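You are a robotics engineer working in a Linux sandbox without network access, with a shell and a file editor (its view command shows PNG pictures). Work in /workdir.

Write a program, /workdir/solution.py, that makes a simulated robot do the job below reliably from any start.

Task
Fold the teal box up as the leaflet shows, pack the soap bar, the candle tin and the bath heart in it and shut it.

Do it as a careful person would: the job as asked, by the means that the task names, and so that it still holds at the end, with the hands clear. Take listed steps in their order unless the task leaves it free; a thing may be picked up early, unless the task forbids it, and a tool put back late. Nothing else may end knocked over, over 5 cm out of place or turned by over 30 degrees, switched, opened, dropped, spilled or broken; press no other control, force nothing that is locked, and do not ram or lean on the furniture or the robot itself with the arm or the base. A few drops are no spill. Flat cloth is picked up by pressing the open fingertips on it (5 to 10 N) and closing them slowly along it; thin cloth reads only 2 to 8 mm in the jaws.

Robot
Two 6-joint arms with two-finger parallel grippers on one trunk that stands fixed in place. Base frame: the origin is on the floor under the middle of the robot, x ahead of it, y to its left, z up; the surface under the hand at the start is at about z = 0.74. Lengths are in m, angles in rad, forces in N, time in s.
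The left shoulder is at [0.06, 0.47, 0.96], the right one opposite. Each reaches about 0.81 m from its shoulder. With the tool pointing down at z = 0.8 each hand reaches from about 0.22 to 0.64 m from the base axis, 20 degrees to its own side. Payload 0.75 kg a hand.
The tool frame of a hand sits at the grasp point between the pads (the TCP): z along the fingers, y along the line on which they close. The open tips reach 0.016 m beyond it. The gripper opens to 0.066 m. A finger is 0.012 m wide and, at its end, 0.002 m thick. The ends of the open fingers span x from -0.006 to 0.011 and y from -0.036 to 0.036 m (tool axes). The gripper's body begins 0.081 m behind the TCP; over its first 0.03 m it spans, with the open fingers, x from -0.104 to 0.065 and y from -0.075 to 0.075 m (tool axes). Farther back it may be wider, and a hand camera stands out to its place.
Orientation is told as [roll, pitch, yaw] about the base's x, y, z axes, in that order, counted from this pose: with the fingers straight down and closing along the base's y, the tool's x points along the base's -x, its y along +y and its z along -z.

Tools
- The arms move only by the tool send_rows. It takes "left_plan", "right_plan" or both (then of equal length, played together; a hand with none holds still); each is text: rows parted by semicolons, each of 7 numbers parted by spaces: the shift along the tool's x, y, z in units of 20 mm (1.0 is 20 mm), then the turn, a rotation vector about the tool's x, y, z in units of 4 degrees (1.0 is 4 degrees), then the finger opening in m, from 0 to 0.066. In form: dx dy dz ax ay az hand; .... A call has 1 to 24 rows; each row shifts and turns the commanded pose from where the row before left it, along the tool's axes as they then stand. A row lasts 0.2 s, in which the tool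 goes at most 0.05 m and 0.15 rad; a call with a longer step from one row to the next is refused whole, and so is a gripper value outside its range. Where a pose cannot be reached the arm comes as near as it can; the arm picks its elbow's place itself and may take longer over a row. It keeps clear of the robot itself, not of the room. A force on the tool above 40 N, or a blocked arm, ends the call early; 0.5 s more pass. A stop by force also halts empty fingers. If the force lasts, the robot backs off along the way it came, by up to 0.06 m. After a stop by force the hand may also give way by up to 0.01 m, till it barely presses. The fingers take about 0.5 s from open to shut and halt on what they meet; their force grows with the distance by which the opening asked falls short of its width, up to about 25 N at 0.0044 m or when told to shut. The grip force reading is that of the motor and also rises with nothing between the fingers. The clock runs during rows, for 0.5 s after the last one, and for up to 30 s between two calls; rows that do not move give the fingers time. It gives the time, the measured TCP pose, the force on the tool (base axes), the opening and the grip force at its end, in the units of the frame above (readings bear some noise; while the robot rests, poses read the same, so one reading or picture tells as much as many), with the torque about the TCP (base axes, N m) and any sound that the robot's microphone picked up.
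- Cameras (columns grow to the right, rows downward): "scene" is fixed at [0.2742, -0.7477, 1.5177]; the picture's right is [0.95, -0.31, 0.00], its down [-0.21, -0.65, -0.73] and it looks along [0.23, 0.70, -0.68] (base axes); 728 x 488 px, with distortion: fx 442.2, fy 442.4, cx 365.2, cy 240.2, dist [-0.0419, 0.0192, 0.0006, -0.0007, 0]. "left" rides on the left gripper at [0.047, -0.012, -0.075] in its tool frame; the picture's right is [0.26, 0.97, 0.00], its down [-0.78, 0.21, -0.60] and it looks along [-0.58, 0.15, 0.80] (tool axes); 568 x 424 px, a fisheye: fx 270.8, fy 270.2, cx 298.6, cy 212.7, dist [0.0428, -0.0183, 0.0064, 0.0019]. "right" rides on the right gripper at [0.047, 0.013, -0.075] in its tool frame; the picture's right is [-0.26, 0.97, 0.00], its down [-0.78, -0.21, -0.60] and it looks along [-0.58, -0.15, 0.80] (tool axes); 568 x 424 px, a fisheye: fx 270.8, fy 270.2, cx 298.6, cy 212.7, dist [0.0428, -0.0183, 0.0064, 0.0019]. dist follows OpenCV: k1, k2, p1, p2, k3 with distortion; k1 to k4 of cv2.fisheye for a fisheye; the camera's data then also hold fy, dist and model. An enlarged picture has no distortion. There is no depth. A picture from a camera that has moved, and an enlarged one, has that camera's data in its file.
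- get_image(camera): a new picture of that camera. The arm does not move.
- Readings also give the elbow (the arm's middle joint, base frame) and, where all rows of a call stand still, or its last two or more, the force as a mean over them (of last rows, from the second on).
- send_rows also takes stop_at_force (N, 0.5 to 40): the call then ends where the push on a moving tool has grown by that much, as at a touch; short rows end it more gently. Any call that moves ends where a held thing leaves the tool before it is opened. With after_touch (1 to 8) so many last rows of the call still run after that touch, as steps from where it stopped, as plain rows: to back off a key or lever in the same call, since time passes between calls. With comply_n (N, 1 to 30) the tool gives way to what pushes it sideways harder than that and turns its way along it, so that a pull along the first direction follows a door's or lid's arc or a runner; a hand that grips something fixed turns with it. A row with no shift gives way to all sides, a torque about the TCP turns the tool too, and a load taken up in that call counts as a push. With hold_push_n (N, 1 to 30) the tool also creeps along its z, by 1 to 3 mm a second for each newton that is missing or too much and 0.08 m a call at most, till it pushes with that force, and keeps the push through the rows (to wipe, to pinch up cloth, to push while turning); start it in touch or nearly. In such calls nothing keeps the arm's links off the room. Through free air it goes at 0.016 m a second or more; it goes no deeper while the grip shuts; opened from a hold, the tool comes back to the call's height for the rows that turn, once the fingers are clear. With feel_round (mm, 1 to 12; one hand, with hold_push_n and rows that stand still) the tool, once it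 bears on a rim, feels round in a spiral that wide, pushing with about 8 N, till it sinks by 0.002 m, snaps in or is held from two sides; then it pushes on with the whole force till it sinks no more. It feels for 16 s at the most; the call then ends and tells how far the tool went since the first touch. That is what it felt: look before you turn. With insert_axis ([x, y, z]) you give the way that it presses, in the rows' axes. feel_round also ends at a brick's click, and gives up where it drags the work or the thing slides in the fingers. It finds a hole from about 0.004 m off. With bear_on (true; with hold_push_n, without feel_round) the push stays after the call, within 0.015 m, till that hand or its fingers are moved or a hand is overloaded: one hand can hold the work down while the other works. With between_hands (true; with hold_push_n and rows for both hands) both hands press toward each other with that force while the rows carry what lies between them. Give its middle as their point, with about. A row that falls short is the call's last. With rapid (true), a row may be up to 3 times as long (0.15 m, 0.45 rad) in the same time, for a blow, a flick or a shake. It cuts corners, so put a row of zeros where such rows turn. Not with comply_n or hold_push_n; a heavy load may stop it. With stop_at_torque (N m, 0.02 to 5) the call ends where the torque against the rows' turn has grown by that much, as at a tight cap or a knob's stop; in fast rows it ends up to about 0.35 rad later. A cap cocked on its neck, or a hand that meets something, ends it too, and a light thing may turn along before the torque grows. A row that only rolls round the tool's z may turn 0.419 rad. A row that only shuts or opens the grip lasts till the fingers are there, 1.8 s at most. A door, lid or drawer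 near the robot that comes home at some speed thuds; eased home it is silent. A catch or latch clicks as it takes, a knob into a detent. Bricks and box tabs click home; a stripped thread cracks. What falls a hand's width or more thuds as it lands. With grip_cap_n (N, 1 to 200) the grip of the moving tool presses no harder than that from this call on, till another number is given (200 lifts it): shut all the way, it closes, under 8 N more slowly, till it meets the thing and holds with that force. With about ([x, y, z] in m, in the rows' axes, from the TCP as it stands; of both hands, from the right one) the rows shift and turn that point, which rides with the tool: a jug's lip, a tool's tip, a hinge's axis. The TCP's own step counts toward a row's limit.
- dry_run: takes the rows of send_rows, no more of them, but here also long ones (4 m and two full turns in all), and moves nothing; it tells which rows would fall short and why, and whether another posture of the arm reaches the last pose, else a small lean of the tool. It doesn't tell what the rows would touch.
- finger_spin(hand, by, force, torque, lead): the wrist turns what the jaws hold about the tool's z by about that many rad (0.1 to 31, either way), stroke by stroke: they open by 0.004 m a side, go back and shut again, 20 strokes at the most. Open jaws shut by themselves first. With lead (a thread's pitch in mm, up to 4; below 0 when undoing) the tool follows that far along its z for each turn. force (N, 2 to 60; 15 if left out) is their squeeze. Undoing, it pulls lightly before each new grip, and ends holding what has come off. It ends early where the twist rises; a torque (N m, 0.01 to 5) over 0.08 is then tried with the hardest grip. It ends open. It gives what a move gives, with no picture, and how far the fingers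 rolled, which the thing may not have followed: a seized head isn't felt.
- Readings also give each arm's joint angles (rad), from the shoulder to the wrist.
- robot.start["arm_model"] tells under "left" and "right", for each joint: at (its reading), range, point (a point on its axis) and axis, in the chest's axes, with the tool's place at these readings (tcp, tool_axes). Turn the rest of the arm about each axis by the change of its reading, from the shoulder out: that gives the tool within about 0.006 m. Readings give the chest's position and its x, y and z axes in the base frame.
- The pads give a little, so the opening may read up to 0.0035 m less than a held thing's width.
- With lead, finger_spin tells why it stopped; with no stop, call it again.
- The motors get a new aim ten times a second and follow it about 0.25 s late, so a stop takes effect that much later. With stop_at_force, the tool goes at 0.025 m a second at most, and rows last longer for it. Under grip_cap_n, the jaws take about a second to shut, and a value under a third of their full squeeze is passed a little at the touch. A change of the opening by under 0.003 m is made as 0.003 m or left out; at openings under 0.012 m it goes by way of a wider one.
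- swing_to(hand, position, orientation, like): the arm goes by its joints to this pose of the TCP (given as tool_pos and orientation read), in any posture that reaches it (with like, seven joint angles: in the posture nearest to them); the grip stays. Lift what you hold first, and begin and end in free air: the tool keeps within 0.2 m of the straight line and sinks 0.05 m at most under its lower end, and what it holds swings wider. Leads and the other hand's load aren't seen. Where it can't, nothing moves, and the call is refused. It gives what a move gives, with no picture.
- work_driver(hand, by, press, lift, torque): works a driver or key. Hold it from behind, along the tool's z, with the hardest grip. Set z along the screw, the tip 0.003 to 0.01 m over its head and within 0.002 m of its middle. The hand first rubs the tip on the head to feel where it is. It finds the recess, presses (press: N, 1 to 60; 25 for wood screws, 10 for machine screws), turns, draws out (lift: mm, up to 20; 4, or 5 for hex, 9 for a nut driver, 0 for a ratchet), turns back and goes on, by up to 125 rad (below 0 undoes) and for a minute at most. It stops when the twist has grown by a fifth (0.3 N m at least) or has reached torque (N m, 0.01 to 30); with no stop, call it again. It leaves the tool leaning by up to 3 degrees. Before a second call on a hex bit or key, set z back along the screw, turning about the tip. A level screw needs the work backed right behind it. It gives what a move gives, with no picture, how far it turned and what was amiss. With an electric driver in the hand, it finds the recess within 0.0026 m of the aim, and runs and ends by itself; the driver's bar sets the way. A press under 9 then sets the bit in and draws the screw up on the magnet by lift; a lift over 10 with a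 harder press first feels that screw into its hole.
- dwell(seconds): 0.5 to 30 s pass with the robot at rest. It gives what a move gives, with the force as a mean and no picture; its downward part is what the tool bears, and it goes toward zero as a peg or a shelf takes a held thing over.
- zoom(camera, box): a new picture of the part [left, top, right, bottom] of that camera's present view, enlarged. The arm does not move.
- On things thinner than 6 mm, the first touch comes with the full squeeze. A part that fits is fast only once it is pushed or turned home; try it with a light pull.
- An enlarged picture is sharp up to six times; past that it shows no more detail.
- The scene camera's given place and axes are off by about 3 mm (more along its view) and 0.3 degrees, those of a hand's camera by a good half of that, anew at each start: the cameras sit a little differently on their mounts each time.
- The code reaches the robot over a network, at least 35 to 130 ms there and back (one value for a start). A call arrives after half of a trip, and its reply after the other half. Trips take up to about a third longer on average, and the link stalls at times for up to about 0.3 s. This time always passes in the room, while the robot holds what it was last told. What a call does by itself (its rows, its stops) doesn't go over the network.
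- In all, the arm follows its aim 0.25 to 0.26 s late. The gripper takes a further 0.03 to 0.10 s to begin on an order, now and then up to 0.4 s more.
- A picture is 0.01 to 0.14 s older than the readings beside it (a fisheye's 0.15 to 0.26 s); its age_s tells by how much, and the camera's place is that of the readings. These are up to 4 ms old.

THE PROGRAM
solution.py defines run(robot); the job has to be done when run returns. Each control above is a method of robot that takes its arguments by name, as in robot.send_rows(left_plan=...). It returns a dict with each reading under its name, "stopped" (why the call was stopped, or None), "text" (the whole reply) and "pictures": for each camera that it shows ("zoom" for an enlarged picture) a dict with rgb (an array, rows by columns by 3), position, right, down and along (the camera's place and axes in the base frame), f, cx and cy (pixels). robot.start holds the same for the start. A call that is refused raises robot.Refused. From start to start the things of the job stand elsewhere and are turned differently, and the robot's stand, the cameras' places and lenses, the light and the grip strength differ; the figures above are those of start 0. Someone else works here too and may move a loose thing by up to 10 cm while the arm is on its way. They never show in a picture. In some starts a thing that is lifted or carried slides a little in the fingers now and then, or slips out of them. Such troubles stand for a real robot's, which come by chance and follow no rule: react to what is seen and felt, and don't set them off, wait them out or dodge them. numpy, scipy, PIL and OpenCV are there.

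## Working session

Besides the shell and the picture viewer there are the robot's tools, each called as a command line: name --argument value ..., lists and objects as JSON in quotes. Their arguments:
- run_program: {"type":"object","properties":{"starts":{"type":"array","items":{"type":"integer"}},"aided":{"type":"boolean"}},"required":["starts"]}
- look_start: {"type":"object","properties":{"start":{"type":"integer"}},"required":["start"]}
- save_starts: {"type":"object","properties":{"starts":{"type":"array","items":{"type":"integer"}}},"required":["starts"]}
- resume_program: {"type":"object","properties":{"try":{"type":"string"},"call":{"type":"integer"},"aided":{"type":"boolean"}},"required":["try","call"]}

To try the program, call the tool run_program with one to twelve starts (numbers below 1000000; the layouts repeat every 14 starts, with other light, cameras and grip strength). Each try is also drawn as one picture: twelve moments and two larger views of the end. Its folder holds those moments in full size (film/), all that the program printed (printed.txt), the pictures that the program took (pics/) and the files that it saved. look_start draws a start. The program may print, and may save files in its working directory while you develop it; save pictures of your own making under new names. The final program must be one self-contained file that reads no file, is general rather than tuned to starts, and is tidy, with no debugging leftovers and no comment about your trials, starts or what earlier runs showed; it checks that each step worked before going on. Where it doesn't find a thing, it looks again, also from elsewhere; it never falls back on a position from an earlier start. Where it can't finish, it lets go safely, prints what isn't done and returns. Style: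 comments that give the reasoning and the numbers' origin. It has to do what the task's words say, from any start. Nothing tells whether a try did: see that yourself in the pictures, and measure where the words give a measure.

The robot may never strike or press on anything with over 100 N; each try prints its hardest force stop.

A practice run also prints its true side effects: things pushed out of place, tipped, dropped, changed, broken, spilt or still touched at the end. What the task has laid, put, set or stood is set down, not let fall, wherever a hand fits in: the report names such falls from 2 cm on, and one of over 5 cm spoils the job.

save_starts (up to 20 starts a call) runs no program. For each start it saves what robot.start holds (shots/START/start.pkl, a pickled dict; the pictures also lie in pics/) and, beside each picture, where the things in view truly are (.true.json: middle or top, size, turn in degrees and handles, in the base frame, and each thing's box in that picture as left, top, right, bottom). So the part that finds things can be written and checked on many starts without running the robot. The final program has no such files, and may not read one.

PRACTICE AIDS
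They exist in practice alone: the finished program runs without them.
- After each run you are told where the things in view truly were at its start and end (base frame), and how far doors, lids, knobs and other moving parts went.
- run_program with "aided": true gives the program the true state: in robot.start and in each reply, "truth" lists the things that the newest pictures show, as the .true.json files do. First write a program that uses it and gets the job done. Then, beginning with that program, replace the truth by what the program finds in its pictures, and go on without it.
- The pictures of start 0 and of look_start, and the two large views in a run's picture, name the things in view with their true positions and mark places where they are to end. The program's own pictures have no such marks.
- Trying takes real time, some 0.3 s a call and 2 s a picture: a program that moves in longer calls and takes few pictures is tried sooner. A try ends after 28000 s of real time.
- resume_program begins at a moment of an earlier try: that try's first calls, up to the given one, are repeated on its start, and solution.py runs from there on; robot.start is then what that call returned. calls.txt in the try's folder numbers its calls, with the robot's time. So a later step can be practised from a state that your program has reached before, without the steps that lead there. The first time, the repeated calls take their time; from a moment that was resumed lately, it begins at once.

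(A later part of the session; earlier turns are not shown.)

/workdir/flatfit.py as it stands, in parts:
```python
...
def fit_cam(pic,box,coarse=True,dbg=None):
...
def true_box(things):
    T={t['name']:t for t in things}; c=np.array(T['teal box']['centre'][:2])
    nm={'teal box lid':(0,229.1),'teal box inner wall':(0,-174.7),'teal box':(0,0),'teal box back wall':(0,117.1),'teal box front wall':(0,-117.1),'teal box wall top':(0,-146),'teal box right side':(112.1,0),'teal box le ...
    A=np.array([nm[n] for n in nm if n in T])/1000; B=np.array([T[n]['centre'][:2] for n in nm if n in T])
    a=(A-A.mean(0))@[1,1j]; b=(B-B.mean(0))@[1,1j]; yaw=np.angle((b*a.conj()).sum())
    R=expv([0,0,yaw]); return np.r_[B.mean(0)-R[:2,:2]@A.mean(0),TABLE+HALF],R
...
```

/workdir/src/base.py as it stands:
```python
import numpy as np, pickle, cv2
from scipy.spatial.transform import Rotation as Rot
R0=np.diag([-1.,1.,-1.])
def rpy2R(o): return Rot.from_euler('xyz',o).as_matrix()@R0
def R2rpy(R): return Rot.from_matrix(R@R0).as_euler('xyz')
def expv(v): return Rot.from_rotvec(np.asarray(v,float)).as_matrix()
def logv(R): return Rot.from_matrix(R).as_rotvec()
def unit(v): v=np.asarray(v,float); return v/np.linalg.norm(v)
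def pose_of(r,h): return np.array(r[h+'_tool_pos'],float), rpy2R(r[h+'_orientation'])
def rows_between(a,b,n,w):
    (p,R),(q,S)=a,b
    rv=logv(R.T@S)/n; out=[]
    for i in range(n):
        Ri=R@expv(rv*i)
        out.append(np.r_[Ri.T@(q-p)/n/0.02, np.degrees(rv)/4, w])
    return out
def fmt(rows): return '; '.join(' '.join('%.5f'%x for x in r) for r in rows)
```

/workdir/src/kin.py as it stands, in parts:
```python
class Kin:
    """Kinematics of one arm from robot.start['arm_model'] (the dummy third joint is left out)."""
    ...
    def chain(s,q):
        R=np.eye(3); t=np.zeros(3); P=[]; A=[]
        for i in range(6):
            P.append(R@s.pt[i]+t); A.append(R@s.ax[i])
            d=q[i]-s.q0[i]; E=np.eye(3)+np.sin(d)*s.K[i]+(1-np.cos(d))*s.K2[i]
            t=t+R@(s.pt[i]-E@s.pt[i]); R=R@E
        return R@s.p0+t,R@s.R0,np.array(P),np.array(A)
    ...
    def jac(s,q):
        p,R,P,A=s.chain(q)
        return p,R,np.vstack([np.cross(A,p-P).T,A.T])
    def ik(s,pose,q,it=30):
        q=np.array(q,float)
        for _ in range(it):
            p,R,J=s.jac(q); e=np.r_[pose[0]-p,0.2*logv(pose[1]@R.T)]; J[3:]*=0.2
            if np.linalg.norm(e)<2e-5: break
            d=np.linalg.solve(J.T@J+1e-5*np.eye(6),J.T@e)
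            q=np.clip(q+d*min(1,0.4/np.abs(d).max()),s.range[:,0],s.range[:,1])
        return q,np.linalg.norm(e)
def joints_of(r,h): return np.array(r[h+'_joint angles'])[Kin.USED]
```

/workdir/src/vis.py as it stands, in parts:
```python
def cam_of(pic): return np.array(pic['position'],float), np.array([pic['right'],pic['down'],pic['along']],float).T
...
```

```bash
cd /workdir; cat > an1.py <<'EOF'
from flatfit import *
import sys,glob
np.set_printoptions(precision=1,suppress=True,linewidth=200)
out=[]
for d in sorted(glob.glob('runs/*'))[-2:]:
    log=pickle.load(open(d+'/log.pkl','rb')); s=log[0][2]; box=true_box(s['truth']); print(d)
    kin={h:Kin(s,h) for h in ('left','right')}
    for H in ('left','right'):
      for k,c,r in log:
        if k=='move': last=r; lc=c
        if k=='pic' and c==H:
            h=c; pic=r['pictures'][h]; f=fit_cam(pic,box)
            if f is None or f['n']<40: continue
            p,R=pose_of(last,h); c0,C0=cam_of(pic); pt=f['cam'][0]+expv(f['x'][:3])@(p-c0)
            q=joints_of(last,h); pf,Rf,J=kin[h].jac(q)
            dq=np.linalg.solve(J,np.r_[pt-p,f['x'][:3]])
            out.append((d,h,q,p,R,pt-p,f['x'][:3],f['n'],last,lc))
            print(h[0],f['n'],'q',np.degrees(q).round(),'rot',np.degrees(f['x'][:3]),'rot_tool',np.degrees(R.T@f['x'][:3]),'tcp',(pt-p)*1000,'dq',np.degrees(dq),'fk',round(np.linalg.norm(pf-p)*1000,1))
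pickle.dump(out,open('cal.pkl','wb'))
EOF
python3 an1.py
```

```text
runs/005_start4
l 246 q [ 44.  12. 125.   0.  20. -63.] rot [-2.4  3.1  6.7] rot_tool [ 0.9 -0.6 -7.7] tcp [ 3.2  3.1 -3.6] dq [-1.3  0.7 -0.3  4.2  0.1  2.4] fk 0.2
l 175 q [ 50.  12. 113.  -3.  51.  28.] rot [-1.3  3.   6.5] rot_tool [ 2.   2.3 -6.7] tcp [ 1.1  1.3 -1.9] dq [-1.8  0.8 -0.8  3.8  1.1  2.5] fk 0.5
l 247 q [ 55.   0. 123. -10.  43. -22.] rot [-1.9  3.1  6.3] rot_tool [ 2.2 -0.  -7. ] tcp [ 0.5  2.  -4.1] dq [-1.5  0.6 -0.2  3.5  0.2  3. ] fk 0.4
l 185 q [ 38.  10. 106.  14.  53.  -2.] rot [-2.2  3.3  5.6] rot_tool [ 2.6  0.3 -6.4] tcp [ 1.2 -1.2 -0.1] dq [-1.3  0.5 -0.3  3.5  0.5  3. ] fk 0.7
l 241 q [  34.   21.  109.   33.   34. -106.] rot [-2.9  3.6  5.9] rot_tool [-0.4 -2.2 -7.2] tcp [ 3.5 -0.7  0.7] dq [-1.2  0.5 -0.2  4.5  0.5  2.3] fk 0.3
l 219 q [ 55.  11. 119.   1.  34. -26.] rot [-1.6  3.5  6.6] rot_tool [ 1.8 -0.1 -7.4] tcp [ 2.9  1.5 -2.5] dq [-1.5  0.6 -0.5  3.9  0.6  2.7] fk 0.5
l 195 q [ 52.  17. 111.  10.  43. -17.] rot [-1.3  3.5  6.5] rot_tool [ 2.5 -0.  -7. ] tcp [ 2.5 -0.5 -0.8] dq [-1.5  0.7 -0.7  3.8  0.9  2.8] fk 0.2
l 157 q [ 51.  16. 114.  -1.  21.  43.] rot [-2.   3.9  6.4] rot_tool [-0.2  1.1 -7.7] tcp [ 7.7  4.8 -2.9] dq [-1.8  0.8 -0.9  4.3  1.1  2.1] fk 0.5
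l 111 q [53. 17. 97. -3. 60. 81.] rot [-1.3  3.4  6. ] rot_tool [-0.8  3.2 -6.2] tcp [ 1.5  2.9 -2.7] dq [-1.8  0.7 -0.7  3.6  1.2  2.6] fk 0.6
l 128 q [ 66.   8. 128. -44.  27.  79.] rot [-1.6  2.6  7.2] rot_tool [-1.4  1.6 -7.5] tcp [ 7.9  7.5 -3.5] dq [-1.8  0.6 -0.6  3.4  0.8  2.9] fk 1.1
l 211 q [ 38.  14. 110.  37.  40. -39.] rot [-2.4  4.   5.5] rot_tool [ 1.8 -1.4 -6.8] tcp [ 4.9 -2.   3. ] dq [-1.2  0.5 -0.6  3.7  0.7  3. ] fk 1.1
l 245 q [ 43.  17. 119.  14.  16. -83.] rot [-2.8  3.5  6.3] rot_tool [ 0.5 -0.7 -7.7] tcp [ 4.3  3.  -2.7] dq [-1.3  0.6 -0.3  5.2  0.3  1.6] fk 0.6
l 249 q [ 53.  19. 103.  -1.  61. -83.] rot [-1.3  2.8  6.2] rot_tool [ 1.1 -3.3 -6.1] tcp [-3.1  1.1 -2.5] dq [-1.4  0.2  0.2  3.8  0.3  2.8] fk 0.4
l 241 q [ 53.   5. 118.   2.  50. -73.] rot [-1.7  3.3  6.2] rot_tool [ 1.4 -2.5 -6.6] tcp [-1.5  0.  -2.5] dq [-1.5  0.4  0.   3.9  0.2  2.6] fk 0.7
l 194 q [ 47.  26.  92.  -0.  66. -10.] rot [-1.3  2.9  6.1] rot_tool [ 3.6  0.3 -5.9] tcp [-0.  -0.  -1.8] dq [-1.5  0.8 -0.9  3.7  1.1  2.9] fk 0.3
l 62 q [ 56.   5. 128. -45.  31.  65.] rot [-2.3  2.2  7. ] rot_tool [-1.   1.9 -7.4] tcp [ 5.4  8.1 -4.8] dq [-1.6  0.8 -0.6  2.8  0.7  3.7] fk 0.3
l 134 q [ 49.  24. 108.   7.  25.  46.] rot [-1.8  3.8  6.4] rot_tool [ 0.1  1.3 -7.6] tcp [ 6.7  4.  -2.3] dq [-1.7  0.7 -0.9  4.   1.2  2.4] fk 0.3
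l 114 q [ 39.   9. 114.   6.  30. -33.] rot [-4.   0.9  5.3] rot_tool [-0.3 -2.2 -6.4] tcp [  0.5   1.9 -12.7] dq [-0.7  0.5  3.   3.2 -5.4  2.7] fk 0.6
l 203 q [ 46.  24. 102.   5.  47. -98.] rot [-1.8  3.1  6.3] rot_tool [ 0.3 -2.8 -6.7] tcp [-0.9  1.1 -2.2] dq [-1.4  0.3  0.   4.   0.4  2.6] fk 0.6
l 269 q [ 55.  14. 103.  -5.  57. -40.] rot [-1.7  3.2  6. ] rot_tool [ 2.7 -1.3 -6.4] tcp [-1.2  1.5 -3.4] dq [-1.4  0.3 -0.   3.6  0.3  3. ] fk 0.4
l 164 q [ 49.  11. 124. -10.  21.  14.] rot [-2.1  3.   6.7] rot_tool [ 0.5  0.9 -7.6] tcp [ 5.2  4.2 -3.5] dq [-1.5  0.7 -0.5  3.4  0.4  3. ] fk 0.4
l 230 q [ 53.   8. 118.  21.  36. -33.] rot [-1.5  4.1  6. ] rot_tool [ 1.8 -0.8 -7.2] tcp [ 3.1 -1.2 -0.2] dq [-1.4  0.6 -0.4  3.9  0.5  2.7] fk 0.2
r 192 q [ 45.   3. 137.  -6.  10.   1.] rot [-0.5  0.2  1.3] rot_tool [-0.5  0.4 -1.2] tcp [ 2.2 -0.5 -0.7] dq [-0.8  0.4 -0.5  5.1  0.5 -6.8] fk 0.3
r 201 q [ 38.  17.  98.  -0.  62. -30.] rot [-0.1  0.7  1.3] rot_tool [-0.7  0.3 -1.3] tcp [ 0.9  0.3 -0.6] dq [-0.2  0.5 -0.7  0.5  0.8 -1.8] fk 0.1
r 182 q [ 58.  -4. 133. -22.  32.  95.] rot [-0.7 -0.1  1. ] rot_tool [ 0.3  0.1 -1.2] tcp [ 2.9 -1.9 -0.5] dq [-0.7  0.2 -0.2  0.5  0.1 -2.3] fk 0.5
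r 178 q [ 45.  21. 110.  -1.  51.  -6.] rot [-0.1  0.7  1.3] rot_tool [-0.4  0.5 -1.3] tcp [ 1.9 -0.2 -0.6] dq [-0.4  0.5 -0.8  0.5  0.8 -2. ] fk 0.4
r 205 q [ 44.   3. 139.  26.  20. -62.] rot [-0.2  0.4  1.5] rot_tool [-1.   0.1 -1.3] tcp [ 1.4  0.3 -0. ] dq [-0.7  0.4 -0.7  1.3  1.4 -3.1] fk 0.3
r 83 q [ 41.  14. 116. -13.  32.  24.] rot [-0.6  0.7  1. ] rot_tool [-0.1  0.9 -1.1] tcp [ 2.   0.3 -0. ] dq [-0.3  0.5 -1.1  1.3  1.2 -2.5] fk 0.4
r 193 q [ 37.  18.  97.  -0.  66. -14.] rot [-0.   0.6  1.3] rot_tool [-0.4  0.4 -1.3] tcp [ 0.8  0.4 -0.4] dq [-0.2  0.5 -0.6  0.3  0.7 -1.6] fk 0.4
r 161 q [ 32.  15. 107.  34.  46. -74.] rot [0.1 0.1 1.5] rot_tool [-0.8 -0.  -1.2] tcp [ 0.1  1.  -0.1] dq [-0.2  0.5 -0.7  0.3  1.1 -1.5] fk 0.7
r 184 q [ 49.  18.  97.  -1.  69. -27.] rot [-0.2  0.7  1.3] rot_tool [-0.5  0.4 -1.3] tcp [ 0.9 -0.2 -0.7] dq [-0.2  0.5 -0.6  0.3  0.6 -1.7] fk 0.6
r 204 q [ 44.  18.  98.   1.  64. -11.] rot [-0.1  0.6  1.3] rot_tool [-0.4  0.4 -1.3] tcp [ 1.1  0.  -0.5] dq [-0.3  0.5 -0.6  0.4  0.6 -1.7] fk 0.5
r 158 q [ 46.   3. 132. -43.  17.  76.] rot [-0.8 -0.   0.9] rot_tool [ 0.2  0.3 -1.1] tcp [ 2.5 -1.3 -0.2] dq [-0.5  0.2 -0.4  1.7  0.2 -3.2] fk 0.2
r 181 q [ 57.   2. 141. -67.  19.  44.] rot [-0.8 -0.1  1. ] rot_tool [-0.2  0.3 -1.2] tcp [ 3.8 -0.3  0.3] dq [-0.8  0.2 -0.6  1.7 -0.2 -3.7] fk 0.1
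r 181 q [ 37.  -1. 127.   4.  24. -72.] rot [-0.6  0.4  1.3] rot_tool [-0.8 -0.1 -1.3] tcp [ 0.4  0.7 -1.3] dq [-0.2  0.5 -0.6  1.2  0.8 -2.6] fk 0.6
r 220 q [ 51.  18. 114.   8.  41.  24.] rot [-0.1  0.3  1.3] rot_tool [-0.1  0.5 -1.3] tcp [ 2.2 -0.9 -0.7] dq [-0.5  0.4 -0.5  0.5  0.6 -2.2] fk 0.3
r 95 q [45. 24. 96. -3. 50. 25.] rot [-0.2  0.7  1.2] rot_tool [-0.2  0.7 -1.2] tcp [ 1.9 -0.9  0.1] dq [-0.5  0.4 -0.8  0.8  0.9 -2.2] fk 0.7
r 190 q [ 59.   6. 114. -19.  47. -13.] rot [-0.7  0.3  1.2] rot_tool [-0.4  0.3 -1.3] tcp [ 1.6 -0.3 -1.2] dq [-0.4  0.4 -0.4  0.5  0.3 -2. ] fk 0.4
r 126 q [43. 25. 97. -2. 54. 69.] rot [-0.3  0.4  1.2] rot_tool [ 0.4  0.3 -1.2] tcp [ 2.1 -1.7 -0.7] dq [-0.4  0.4 -0.5  0.2  0.6 -1.8] fk 0.5
r 121 q [ 45.   6. 130. -10.  18.  41.] rot [-0.6  0.   1. ] rot_tool [ 0.1  0.4 -1.1] tcp [ 1.2 -0.6 -0.4] dq [-0.3  0.2 -0.4  1.1  0.5 -2.5] fk 0.4
r 169 q [ 39.  -5. 133.  11.  26.  48.] rot [-0.3  0.2  1.2] rot_tool [ 0.2  0.6 -1.1] tcp [ 2.2 -1.1 -0.8] dq [-0.8  0.5 -0.5  1.5  0.6 -3.2] fk 0.4
r 97 q [ 44.  17. 112.  -3.  33.  16.] rot [-0.3  0.4  1.2] rot_tool [-0.4  0.6 -1.2] tcp [ 1.7 -0.8  0.4] dq [-0.5  0.2 -0.6  1.3  0.8 -2.8] fk 0.9
r 163 q [ 43.  17. 111.  14.  39. -52.] rot [-0.2  0.4  1.4] rot_tool [-0.8  0.1 -1.3] tcp [ 1.   0.7 -0.7] dq [-0.3  0.6 -0.8  0.6  1.  -2. ] fk 0.6
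r 220 q [ 44.   3. 115.   4.  56.  11.] rot [-0.1  0.5  1.3] rot_tool [-0.3  0.6 -1.3] tcp [ 1.9 -0.6 -0.2] dq [-0.5  0.5 -0.6  0.5  0.7 -2.1] fk 0.3
runs/005_start7
l 248 q [ 43.  12. 125.  -0.  20. -63.] rot [ 0.2 -1.2 -1.9] rot_tool [-0.7 -0.2  2.2] tcp [-2.1 -3.6  0.3] dq [ 0.8 -0.1  0.3 -1.3 -1.  -0.2] fk 0.7
l 189 q [ 50.  13. 113.  -3.  51.  28.] rot [-0.1 -1.  -2.1] rot_tool [-0.1 -1.   2.1] tcp [ 0.3 -4.  -0.5] dq [ 0.7  0.2 -0.1 -0.8 -0.8 -0.9] fk 0.6
l 265 q [ 55.   0. 123. -10.  43. -22.] rot [ 0.  -1.  -2.1] rot_tool [-0.7 -0.6  2.1] tcp [-2.2 -4.7 -0.6] dq [ 1.   0.1  0.2 -1.  -0.9 -0.4] fk 0.3
l 192 q [ 38.  11. 106.  14.  53.  -3.] rot [-0.2 -1.7 -1.8] rot_tool [-0.4 -1.1  2.2] tcp [-0.9 -3.4  0.3] dq [ 0.7 -0.4  0.6 -0.5 -1.5 -1.2] fk 0.4
l 225 q [  33.   21.  109.   33.   34. -105.] rot [ 0.1 -1.6 -1.6] rot_tool [-0.7  0.2  2.1] tcp [-1.7 -1.9 -0.2] dq [ 0.6 -0.3  0.7  0.1 -1.3 -1.8] fk 0.3
l 209 q [ 54.  12. 118.   1.  34. -26.] rot [-0.2 -1.3 -2. ] rot_tool [-0.7 -0.6  2.1] tcp [-1.8 -4.2 -0.7] dq [ 0.8  0.1  0.2 -1.  -1.2 -0.5] fk 0.5
l 194 q [ 52.  17. 110.   9.  43. -17.] rot [-0.3 -1.  -1.8] rot_tool [-0.5 -0.6  2. ] tcp [-0.2 -4.3  0.2] dq [ 0.6  0.2 -0.2 -0.5 -0.7 -1. ] fk 0.4
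l 152 q [ 51.  16. 114.  -1.  21.  42.] rot [ 0.5 -1.4 -1.7] rot_tool [ 0.  -0.6  2.1] tcp [ 0.8 -4.3  1.4] dq [ 0.5  0.3 -0.6 -1.9 -0.2  0.1] fk 0.7
l 138 q [53. 17. 98. -3. 60. 81.] rot [ 0.1 -1.  -2. ] rot_tool [ 0.5 -0.8  2.1] tcp [ 0.8 -3.3 -0.4] dq [ 0.5  0.2 -0.2 -0.8 -0.6 -1.1] fk 0.2
l 190 q [ 65.   9. 128. -45.  26.  79.] rot [ 0.6 -1.  -2.1] rot_tool [ 0.2 -0.6  2.3] tcp [-1.8 -4.5 -0.1] dq [ 0.8  0.4 -0.3 -1.7 -0.  -0.1] fk 0.1
l 204 q [ 38.  14. 110.  37.  40. -39.] rot [-0.  -2.1 -1.4] rot_tool [-0.8 -0.7  2.3] tcp [-0.8 -2.7  0.1] dq [ 0.7 -0.3  0.5 -0.3 -1.6 -1.5] fk 0.4
l 228 q [ 43.  17. 119.  14.  16. -83.] rot [ 0.3 -1.5 -1.7] rot_tool [-0.8 -0.   2.2] tcp [-2.2 -2.9  0.2] dq [ 0.7 -0.1  0.5 -1.2 -1.3 -0.4] fk 0.2
l 192 q [ 53.  19. 103.  -2.  61. -83.] rot [-0.3 -0.5 -2.1] rot_tool [-0.6  0.2  2.1] tcp [-2.5 -3.  -1.9] dq [ 0.7 -0.   0.4 -0.3 -1.  -1.2] fk 0.5
l 213 q [ 53.   5. 118.   2.  50. -72.] rot [-0.3 -0.8 -2.1] rot_tool [-0.7  0.   2.1] tcp [-2.3 -3.3 -1. ] dq [ 0.8 -0.   0.3 -0.4 -1.  -1.1] fk 0.3
l 190 q [ 47.  26.  92.  -0.  65. -10.] rot [-0.4 -0.8 -2. ] rot_tool [-0.6 -0.8  1.9] tcp [-1.4 -4.2 -1.7] dq [ 0.7  0.   0.3 -0.5 -1.2 -1. ] fk 0.7
l 70 q [ 55.   5. 128. -45.  31.  65.] rot [ 0.8 -0.8 -2. ] rot_tool [ 0.1 -0.7  2.3] tcp [-2.  -5.2  0.7] dq [ 1.   0.3 -0.2 -1.4  0.1 -0.3] fk 0.5
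l 129 q [ 48.  23. 109.   7.  25.  45.] rot [ 0.4 -1.5 -1.7] rot_tool [ 0.1 -0.9  2.1] tcp [ 1.2 -3.   0.6] dq [ 0.4  0.2 -0.2 -1.7 -0.7 -0.2] fk 0.6
l 158 q [ 39.   9. 114.   6.  30. -33.] rot [ 0.4 -1.5 -1.7] rot_tool [-0.7 -0.5  2.1] tcp [-1.4 -4.3  1.4] dq [ 0.9 -0.1  0.2 -1.3 -0.9 -0.2] fk 0.3
l 193 q [ 46.  24. 102.   5.  48. -98.] rot [-0.2 -0.8 -2. ] rot_tool [-0.6  0.3  2.1] tcp [-2.3 -2.2 -1.1] dq [ 0.5 -0.2  0.6 -0.3 -1.1 -1.4] fk 0.4
l 242 q [ 55.  14. 102.  -5.  57. -40.] rot [-0.2 -0.8 -2.1] rot_tool [-0.8 -0.4  2.1] tcp [-2.6 -3.8 -1.4] dq [ 0.8 -0.   0.4 -0.5 -1.1 -1. ] fk 0.4
l 152 q [ 49.  11. 124. -10.  22.  14.] rot [ 0.2 -1.5 -1.9] rot_tool [-0.3 -1.   2.2] tcp [-1.3 -4.4  0.6] dq [ 0.9  0.   0.1 -2.4 -1.   0.8] fk 1.1
l 209 q [ 53.   8. 118.  21.  36. -34.] rot [-0.3 -1.7 -1.7] rot_tool [-0.8 -0.7  2.2] tcp [-0.9 -3.5 -0.8] dq [ 0.8  0.   0.3 -0.7 -1.5 -1. ] fk 0.2
r 199 q [ 45.   3. 137.  -6.  10.   2.] rot [ 2.2  1.9 -4.2] rot_tool [-0.4 -0.1  5.1] tcp [ 4.9 -2.8 -2.1] dq [-1.5  0.6 -0.1  6.8 -0.7 -2.9] fk 0.2
r 199 q [ 38.  17.  98.  -1.  62. -30.] rot [ 2.4  1.8 -3.4] rot_tool [-2.4 -1.4  3.6] tcp [-1.1  1.  -2. ] dq [-1.1  0.1  0.3  3.2 -0.4  0.9] fk 0.3
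r 160 q [ 58.  -4. 133. -23.  32.  96.] rot [ 1.9  2.5 -4. ] rot_tool [0.3 1.6 4.8] tcp [ 2.9 -2.5 -2. ] dq [-1.9  0.2 -0.2  4.  -0.4 -0.3] fk 0.3
r 178 q [ 45.  21. 110.  -1.  51.  -6.] rot [ 1.8  1.7 -4.1] rot_tool [-2.5 -0.3  4. ] tcp [-0.4  1.1 -1.7] dq [-1.2  0.2 -0.   3.3 -0.3  0.8] fk 0.5
r 199 q [ 44.   3. 138.  26.  19. -62.] rot [ 2.1  2.  -4. ] rot_tool [-0.6 -1.3  4.8] tcp [ 4.   0.5 -0.7] dq [-1.5  0.6 -0.2  6.1 -0.  -2.4] fk 0.2
r 69 q [ 41.  14. 116. -13.  32.  24.] rot [ 2.1  2.1 -4.2] rot_tool [-1.2  1.1  4.9] tcp [ 1.9 -1.4 -1.9] dq [-1.1  0.5 -0.7  3.6  0.5  0.7] fk 0.6
r 198 q [ 37.  18.  97.  -1.  66. -14.] rot [ 2.3  1.6 -3.4] rot_tool [-2.8 -0.8  3.4] tcp [-1.6  1.3 -1.4] dq [-1.1 -0.   0.3  3.1 -0.4  1. ] fk 0.7
r 187 q [ 32.  15. 107.  34.  46. -74.] rot [ 2.6  2.2 -3.3] rot_tool [-0.5 -2.5  4. ] tcp [3.7 1.5 2.1] dq [-1.2  0.3 -0.   3.9  0.1  0.2] fk 0.3
r 196 q [ 48.  18.  96.  -1.  70. -27.] rot [ 2.   2.1 -3.3] rot_tool [-2.8 -1.5  3.1] tcp [-1.5  1.1 -1.4] dq [-1.2  0.   0.2  3.3 -0.4  0.8] fk 0.2
r 204 q [ 44.  18.  98.   0.  64. -10.] rot [ 2.2  2.  -3.4] rot_tool [-2.9 -0.6  3.4] tcp [-0.8  1.  -1.5] dq [-1.2  0.1  0.2  3.2 -0.4  0.8] fk 0.6
r 157 q [ 46.   4. 132. -42.  17.  74.] rot [ 2.2  1.8 -4.3] rot_tool [0.3 0.7 5.2] tcp [ 3.8 -4.2 -1.9] dq [-1.3  0.3 -0.3  3.3 -0.2  1. ] fk 0.7
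r 184 q [ 58.   3. 140. -67.  19.  44.] rot [ 2.   1.8 -4.4] rot_tool [-0.4  0.7  5.1] tcp [ 5.8 -4.7 -2.8] dq [-1.8  0.5 -0.3  1.8 -0.8  2. ] fk 0.5
r 189 q [ 37.  -1. 127.   3.  24. -71.] rot [ 2.7  2.1 -3.5] rot_tool [-0.4 -1.2  4.8] tcp [ 3.2 -1.2 -2.3] dq [-1.4  0.6 -0.1  4.8 -0.5 -0.8] fk 0.7
r 208 q [ 51.  18. 113.   8.  41.  25.] rot [ 1.7  2.2 -4. ] rot_tool [-2.1  0.9  4.3] tcp [ 1.8  0.5 -0. ] dq [-1.3  0.2 -0.1  3.7 -0.1  0.2] fk 0.2
r 92 q [45. 24. 96. -3. 50. 24.] rot [ 2.4  2.4 -3.6] rot_tool [-2.4  1.2  4.2] tcp [ 1.  -0.9 -0.6] dq [-1.4  0.1 -0.1  3.9  0.   0.3] fk 0.4
r 203 q [ 59.   6. 114. -19.  48. -13.] rot [ 2.1  2.5 -3.5] rot_tool [-2.3 -0.5  4.2] tcp [ 1.1 -2.3 -3.5] dq [-1.6  0.1  0.1  3.5 -0.7  0.4] fk 0.4
r 116 q [43. 25. 97. -3. 54. 69.] rot [ 2.1  1.9 -3.7] rot_tool [-0.9  2.4  3.9] tcp [ 0.3 -0.5 -1.8] dq [-1.2  0.2  0.   3.2 -0.2  0.7] fk 0.6
r 126 q [ 45.   6. 130.  -9.  17.  40.] rot [ 2.1  2.  -4.3] rot_tool [-0.5  0.5  5.1] tcp [ 3.  -2.4 -1. ] dq [-1.2  0.2 -0.2  4.  -0.2  0.3] fk 0.5
r 168 q [ 39.  -5. 133.  11.  25.  49.] rot [ 2.5  2.4 -3.8] rot_tool [-0.9  1.1  4.9] tcp [ 4.4 -0.9 -0.7] dq [-1.8  0.6 -0.4  5.1  0.1 -1.3] fk 0.5
r 99 q [ 44.  17. 111.  -3.  33.  15.] rot [ 2.2  2.1 -4.1] rot_tool [-1.5  0.5  4.8] tcp [ 2.3 -1.1 -1.1] dq [-1.2  0.3 -0.3  3.6  0.   0.7] fk 0.4
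r 181 q [ 43.  17. 111.  14.  38. -52.] rot [ 2.2  2.2 -3.7] rot_tool [-1.2 -1.8  4.4] tcp [ 2.7  0.9 -0.3] dq [-1.3  0.4 -0.2  4.  -0.1 -0. ] fk 0.4
r 215 q [ 44.   3. 115.   3.  55.  11.] rot [ 2.2  2.2 -3.5] rot_tool [-2.6  0.5  3.8] tcp [ 0.3  1.3 -0.8] dq [-1.5  0.2 -0.   3.5 -0.2  0.4] fk 0.6
```

```bash
cd /workdir; cat > an2.py <<'EOF'
from flatfit import *
import sys,glob
np.set_printoptions(precision=2,suppress=True,linewidth=200)
out=pickle.load(open('cal.pkl','rb'))
def grav(kin,q):
    p,R,P,A=kin.chain(q)
    # point masses: upper arm, forearm, hand
    M=[(0.8,(P[1]+P[2])/2+0.2*(P[2]-P[1]),2),(0.7,(P[2]+P[4])/2,4),(0.9,P[4]+0.45*(p-P[4]),6)]
    return np.array([sum(A[j]@np.cross(c-P[j],[0,0,-9.81*m]) for m,c,n in M if j<n) for j in range(6)])
for d in sorted(set(o[0] for o in out)):
    log=pickle.load(open(d+'/log.pkl','rb')); s=log[0][2]
    for h in ('left','right'):
        kin=Kin(s,h); O=[o for o in out if o[0]==d and o[1]==h and o[7]>120]
        JJ=[kin.jac(o[2])[2] for o in O]; G=[grav(kin,o[2]) for o in O]
        lag=[]
        for o in O:
            qc,_=kin.ik(o[9][h],o[2]); qr,_=kin.ik((o[3],o[4]),o[2]); lag.append(qc-qr)
        for mode in ('off','off+cam','off+cam+grav','off+cam+grav+lag'):
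            A=[];b=[]
            for o,J,g,l in zip(O,JJ,G,lag):
                cols=[J]
                if 'cam' in mode:
                    B=np.zeros((6,6)); B[:3,:3]=o[4]; B[3:,3:]=o[4]; cols.append(B)
                if 'grav' in mode: cols.append((J*g)[:,[1,2,4]])
                if 'lag' in mode: cols.append(J*l)
                W=np.diag([1,1,1,.2,.2,.2]); A.append(W@np.hstack(cols)); b.append(W@np.r_[o[5],o[6]])
            A=np.vstack(A); b=np.concatenate(b); n=A.shape[1]
            pr=np.zeros(n); 
            if 'cam' in mode: pr[6:9]=0.0005/0.0015; pr[9:12]=0.0005/0.003
            x=np.linalg.lstsq(np.vstack([A,np.diag(pr)]),np.r_[b,np.zeros(n)],rcond=None)[0]; r=(A@x-b).reshape(-1,6)
            print(d[-6:],h[0],mode.ljust(17),'rms mm',r[:,:3].std(0)*1000,'deg',np.degrees(r[:,3:].std(0)/.2).round(2),'off',np.degrees(x[:6]).round(1),(x[6:9]*1000).round(1),np.degrees(x[12:15]),x[15:])
        # friction
        L=[];prev=None
        for k,c,r in log:
            if k!='move': continue
            q=joints_of(r,h); qc,_=kin.ik(c[h],q); qr,_=kin.ik(pose_of(r,h),q)
            if prev is not None: L.append(np.r_[qc-qr,qr-prev,grav(kin,q)])
            prev=qr
        L=np.array(L)
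        for j in range(6):
            m=np.abs(L[:,6+j])>0.03
            A=np.c_[np.sign(L[m,6+j]),np.ones(m.sum()),L[m,12+j]-L[m,12+j].mean()]; x=np.linalg.lstsq(A,L[m,j],rcond=None)[0]
            print('   j',j,'fric,bias,grav',np.degrees(x),'g',L[m,12+j].mean().round(2),'res',np.degrees((A@x-L[m,j]).std()).round(2),end=';' if j%2==0 else '\n')
EOF
python3 an2.py
```

```text
start4 l off               rms mm [1.44 0.89 0.62] deg [0.16 0.13 0.07] off [-1.4  0.6 -0.6  3.7  0.9  2.8] [] [] []
start4 l off+cam           rms mm [0.55 0.29 0.36] deg [0.12 0.13 0.06] off [-1.5  0.  -0.3  3.7  1.1  2.8] [-1.6 -0.2  3.3] [] []
start4 l off+cam+grav      rms mm [0.55 0.28 0.37] deg [0.11 0.13 0.06] off [-1.5 -0.  -0.4  3.7  1.1  2.8] [-1.6 -0.2  3.3] [0.01 0.06 0.03] []
start4 l off+cam+grav+lag  rms mm [0.56 0.3  0.33] deg [0.11 0.13 0.05] off [-1.5 -0.  -0.6  3.7  1.1  2.8] [-1.7 -0.1  3.2] [ 0.01  0.1  -0.11] [-0.03  0.03  0.05  0.05  0.15  0.04]
   j 0 fric,bias,grav [ 0.25 -0.19  0.  ] g 0.0 res 0.17;   j 1 fric,bias,grav [ 0.7  -0.12 -0.26] g 5.9 res 0.15
   j 2 fric,bias,grav [ 0.46 -0.02 -0.24] g 3.15 res 0.33;   j 3 fric,bias,grav [ 0.09  0.36 -0.8 ] g -0.02 res 0.42
   j 4 fric,bias,grav [ 0.2  -0.21  0.4 ] g 0.16 res 0.28;   j 5 fric,bias,grav [    0.52    -0.6  -1971.24] g 0.0 res 0.36
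start4 r off               rms mm [0.71 0.73 0.33] deg [0.14 0.17 0.14] off [-0.3  0.4 -0.5  0.4  0.6 -1.8] [] [] []
start4 r off+cam           rms mm [0.51 0.38 0.26] deg [0.1  0.13 0.07] off [-0.2  0.3 -0.3  0.1  0.6 -1.5] [-1.3 -0.2 -0. ] [] []
start4 r off+cam+grav      rms mm [0.5  0.39 0.21] deg [0.11 0.13 0.07] off [-0.2  0.4 -0.5  0.1  0.6 -1.5] [-1.3 -0.2 -0.2] [-0.02  0.05 -0.09] []
start4 r off+cam+grav+lag  rms mm [0.48 0.4  0.22] deg [0.1  0.12 0.08] off [-0.2  0.5 -0.6  0.1  0.5 -1.5] [-1.3 -0.2 -0.4] [-0.03  0.09 -0.21] [-0.07  0.01 -0.01 -0.15 -0.09 -0.09]
   j 0 fric,bias,grav [0.25 0.14 0.  ] g 0.0 res 0.22;   j 1 fric,bias,grav [ 0.46  0.25 -0.03] g 5.61 res 0.18
   j 2 fric,bias,grav [ 0.5  -0.13 -0.05] g 3.11 res 0.18;   j 3 fric,bias,grav [-0.03 -0.46 -0.2 ] g 0.0 res 0.59
   j 4 fric,bias,grav [ 0.16 -0.08 -0.4 ] g 0.13 res 0.26;   j 5 fric,bias,grav [   0.52    0.41 -733.31] g -0.0 res 0.59
start7 l off               rms mm [1.42 0.64 0.66] deg [0.22 0.22 0.1 ] off [ 0.6  0.   0.1 -0.5 -0.9 -1.2] [] [] []
start7 l off+cam           rms mm [0.56 0.4  0.5 ] deg [0.16 0.15 0.06] off [ 0.4 -0.1  0.2 -0.4 -0.7 -1.5] [-1.6 -1.3  0.6] [] []
start7 l off+cam+grav      rms mm [0.56 0.41 0.49] deg [0.16 0.15 0.06] off [ 0.4 -0.   0.3 -0.4 -0.7 -1.5] [-1.6 -1.3  0.5] [-0.01 -0.04 -0.18] []
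start7 l off+cam+grav+lag  rms mm [0.57 0.42 0.46] deg [0.14 0.15 0.08] off [ 0.4 -0.1  0.3 -0.4 -0.7 -1.5] [-1.5 -1.3  0.5] [ 0.   -0.04 -0.32] [-0.02 -0.04 -0.05 -0.08 -0.23 -0.04]
   j 0 fric,bias,grav [ 0.25 -0.04  0.  ] g 0.0 res 0.18;   j 1 fric,bias,grav [ 0.67 -0.2  -0.15] g 5.9 res 0.17
   j 2 fric,bias,grav [ 0.44  0.03 -0.27] g 3.14 res 0.22;   j 3 fric,bias,grav [ 0.17  0.46 -0.44] g -0.01 res 0.47
   j 4 fric,bias,grav [ 0.19 -0.2  -0.46] g 0.16 res 0.22;   j 5 fric,bias,grav [   0.67   -0.42 1775.29] g 0.0 res 0.37
start7 r off               rms mm [1.14 0.77 0.57] deg [0.17 0.16 0.15] off [-1.2  0.3 -0.3  3.3  0.   0.8] [] [] []
start7 r off+cam           rms mm [0.66 0.34 0.55] deg [0.16 0.21 0.09] off [-1.1 -0.2 -0.1  3.1  0.3  1. ] [-0.3  0.1  3. ] [] []
start7 r off+cam+grav      rms mm [0.68 0.34 0.51] deg [0.17 0.2  0.09] off [-1.1 -0.3 -0.2  3.1  0.2  1. ] [-0.2  0.1  3.2] [0.02 0.04 0.36] []
start7 r off+cam+grav+lag  rms mm [0.61 0.33 0.5 ] deg [0.17 0.2  0.08] off [-1.2 -0.2 -0.3  3.1  0.2  1. ] [-0.1  0.1  3. ] [0.01 0.06 0.37] [-0.07  0.   -0.02 -0.19 -0.06 -0.11]
   j 0 fric,bias,grav [0.26 0.06 0.  ] g 0.0 res 0.12;   j 1 fric,bias,grav [0.43 0.2  0.02] g 5.62 res 0.19
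   j 2 fric,bias,grav [ 0.5  -0.09 -0.05] g 3.12 res 0.21;   j 3 fric,bias,grav [ 0.11 -0.5   0.03] g 0.0 res 0.7
   j 4 fric,bias,grav [ 0.15 -0.03  0.6 ] g 0.14 res 0.2;   j 5 fric,bias,grav [    0.38     0.36 -3567.01] g -0.0 res 0.67
```

```bash
cd /workdir; cat > an3.py <<'EOF'
from flatfit import *
import sys,glob
np.set_printoptions(precision=2,suppress=True,linewidth=200)
for d in sorted(glob.glob('runs/005*')):
    log=pickle.load(open(d+'/log.pkl','rb')); s=log[0][2]
    for h in ('left','right'):
        kin=Kin(s,h); prev=pose_of(s,h); q=kin.q0; Q=[];JJ=[];idx=[];QR=[]
        for k,c,r in log:
            if k!='move': continue
            for f in np.linspace(0,1,9)[1:]:
                P=(prev[0]+f*(c[h][0]-prev[0]),prev[1]@expv(f*logv(prev[1].T@c[h][1])))
                q,_=kin.ik(P,q); Q.append(q); p,R,J=kin.jac(q)
                B=np.eye(6); B[:3,3:]=-np.cross(np.eye(3),p-kin.p0); JJ.append(np.linalg.solve(J,B))
            prev=c[h]; idx.append(len(Q)-1); QR.append(kin.ik(pose_of(r,h),joints_of(r,h))[0])
        Q=np.array(Q);JJ=np.array(JJ);QR=np.array(QR)
        def sim(x):
            C=Q+JJ@x[6:12]+np.r_[0,x[12:14],0,x[14],0]; y=kin.q0.copy(); Y=[]
            for c in C: y=np.clip(y,c-x[:6],c+x[:6]); Y.append(y)
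            return np.array(Y)[idx]-QR
        r=least_squares(lambda x:sim(x).ravel(),np.r_[np.full(6,0.006),np.zeros(9)],loss='soft_l1',f_scale=0.002)
        x=r.x; print(d[-6:],h[0],'f',np.degrees(x[:6]),'D',x[6:9]*1000,np.degrees(x[9:12]),'b',np.degrees(x[12:]),'res',np.degrees(sim(x).std(0)),'start rpy',np.degrees(s[h+'_orientation']))
EOF
python3 an3.py
```

```text
start4 l f [0.3  0.62 0.52 0.05 0.13 0.28] D [-2.78  1.89 17.12] [-1.5  -1.46  0.2 ] b [ 2.46  0.21 -0.28] res [0.11 0.17 0.23 0.36 0.23 0.4 ] start rpy [ 0.97  0.92 -0.23]
start4 r f [0.3  0.51 0.47 0.13 0.12 0.33] D [-2.41 -3.37 29.26] [ 2.59 -2.21 -0.13] b [ 3.37  0.12 -0.04] res [0.21 0.2  0.21 0.51 0.3  0.54] start rpy [-1.09  0.8   0.4 ]
start7 l f [  0.32   0.64   0.44  -0.26 -12.18   0.31] D [-1.2   1.3  11.89] [-1.09 -1.05  0.3 ] b [ 1.87  0.2  11.93] res [0.12 0.14 0.17 0.41 0.25 0.45] start rpy [ 0.69  0.92 -0.11]
start7 r f [0.34 0.55 0.58 0.19 0.13 0.29] D [ 0.08 -0.51 23.05] [ 2.11 -1.88 -0.07] b [ 2.35  0.56 -0.17] res [0.12 0.15 0.17 0.52 0.18 0.55] start rpy [-1.2   0.92  0.4 ]
```

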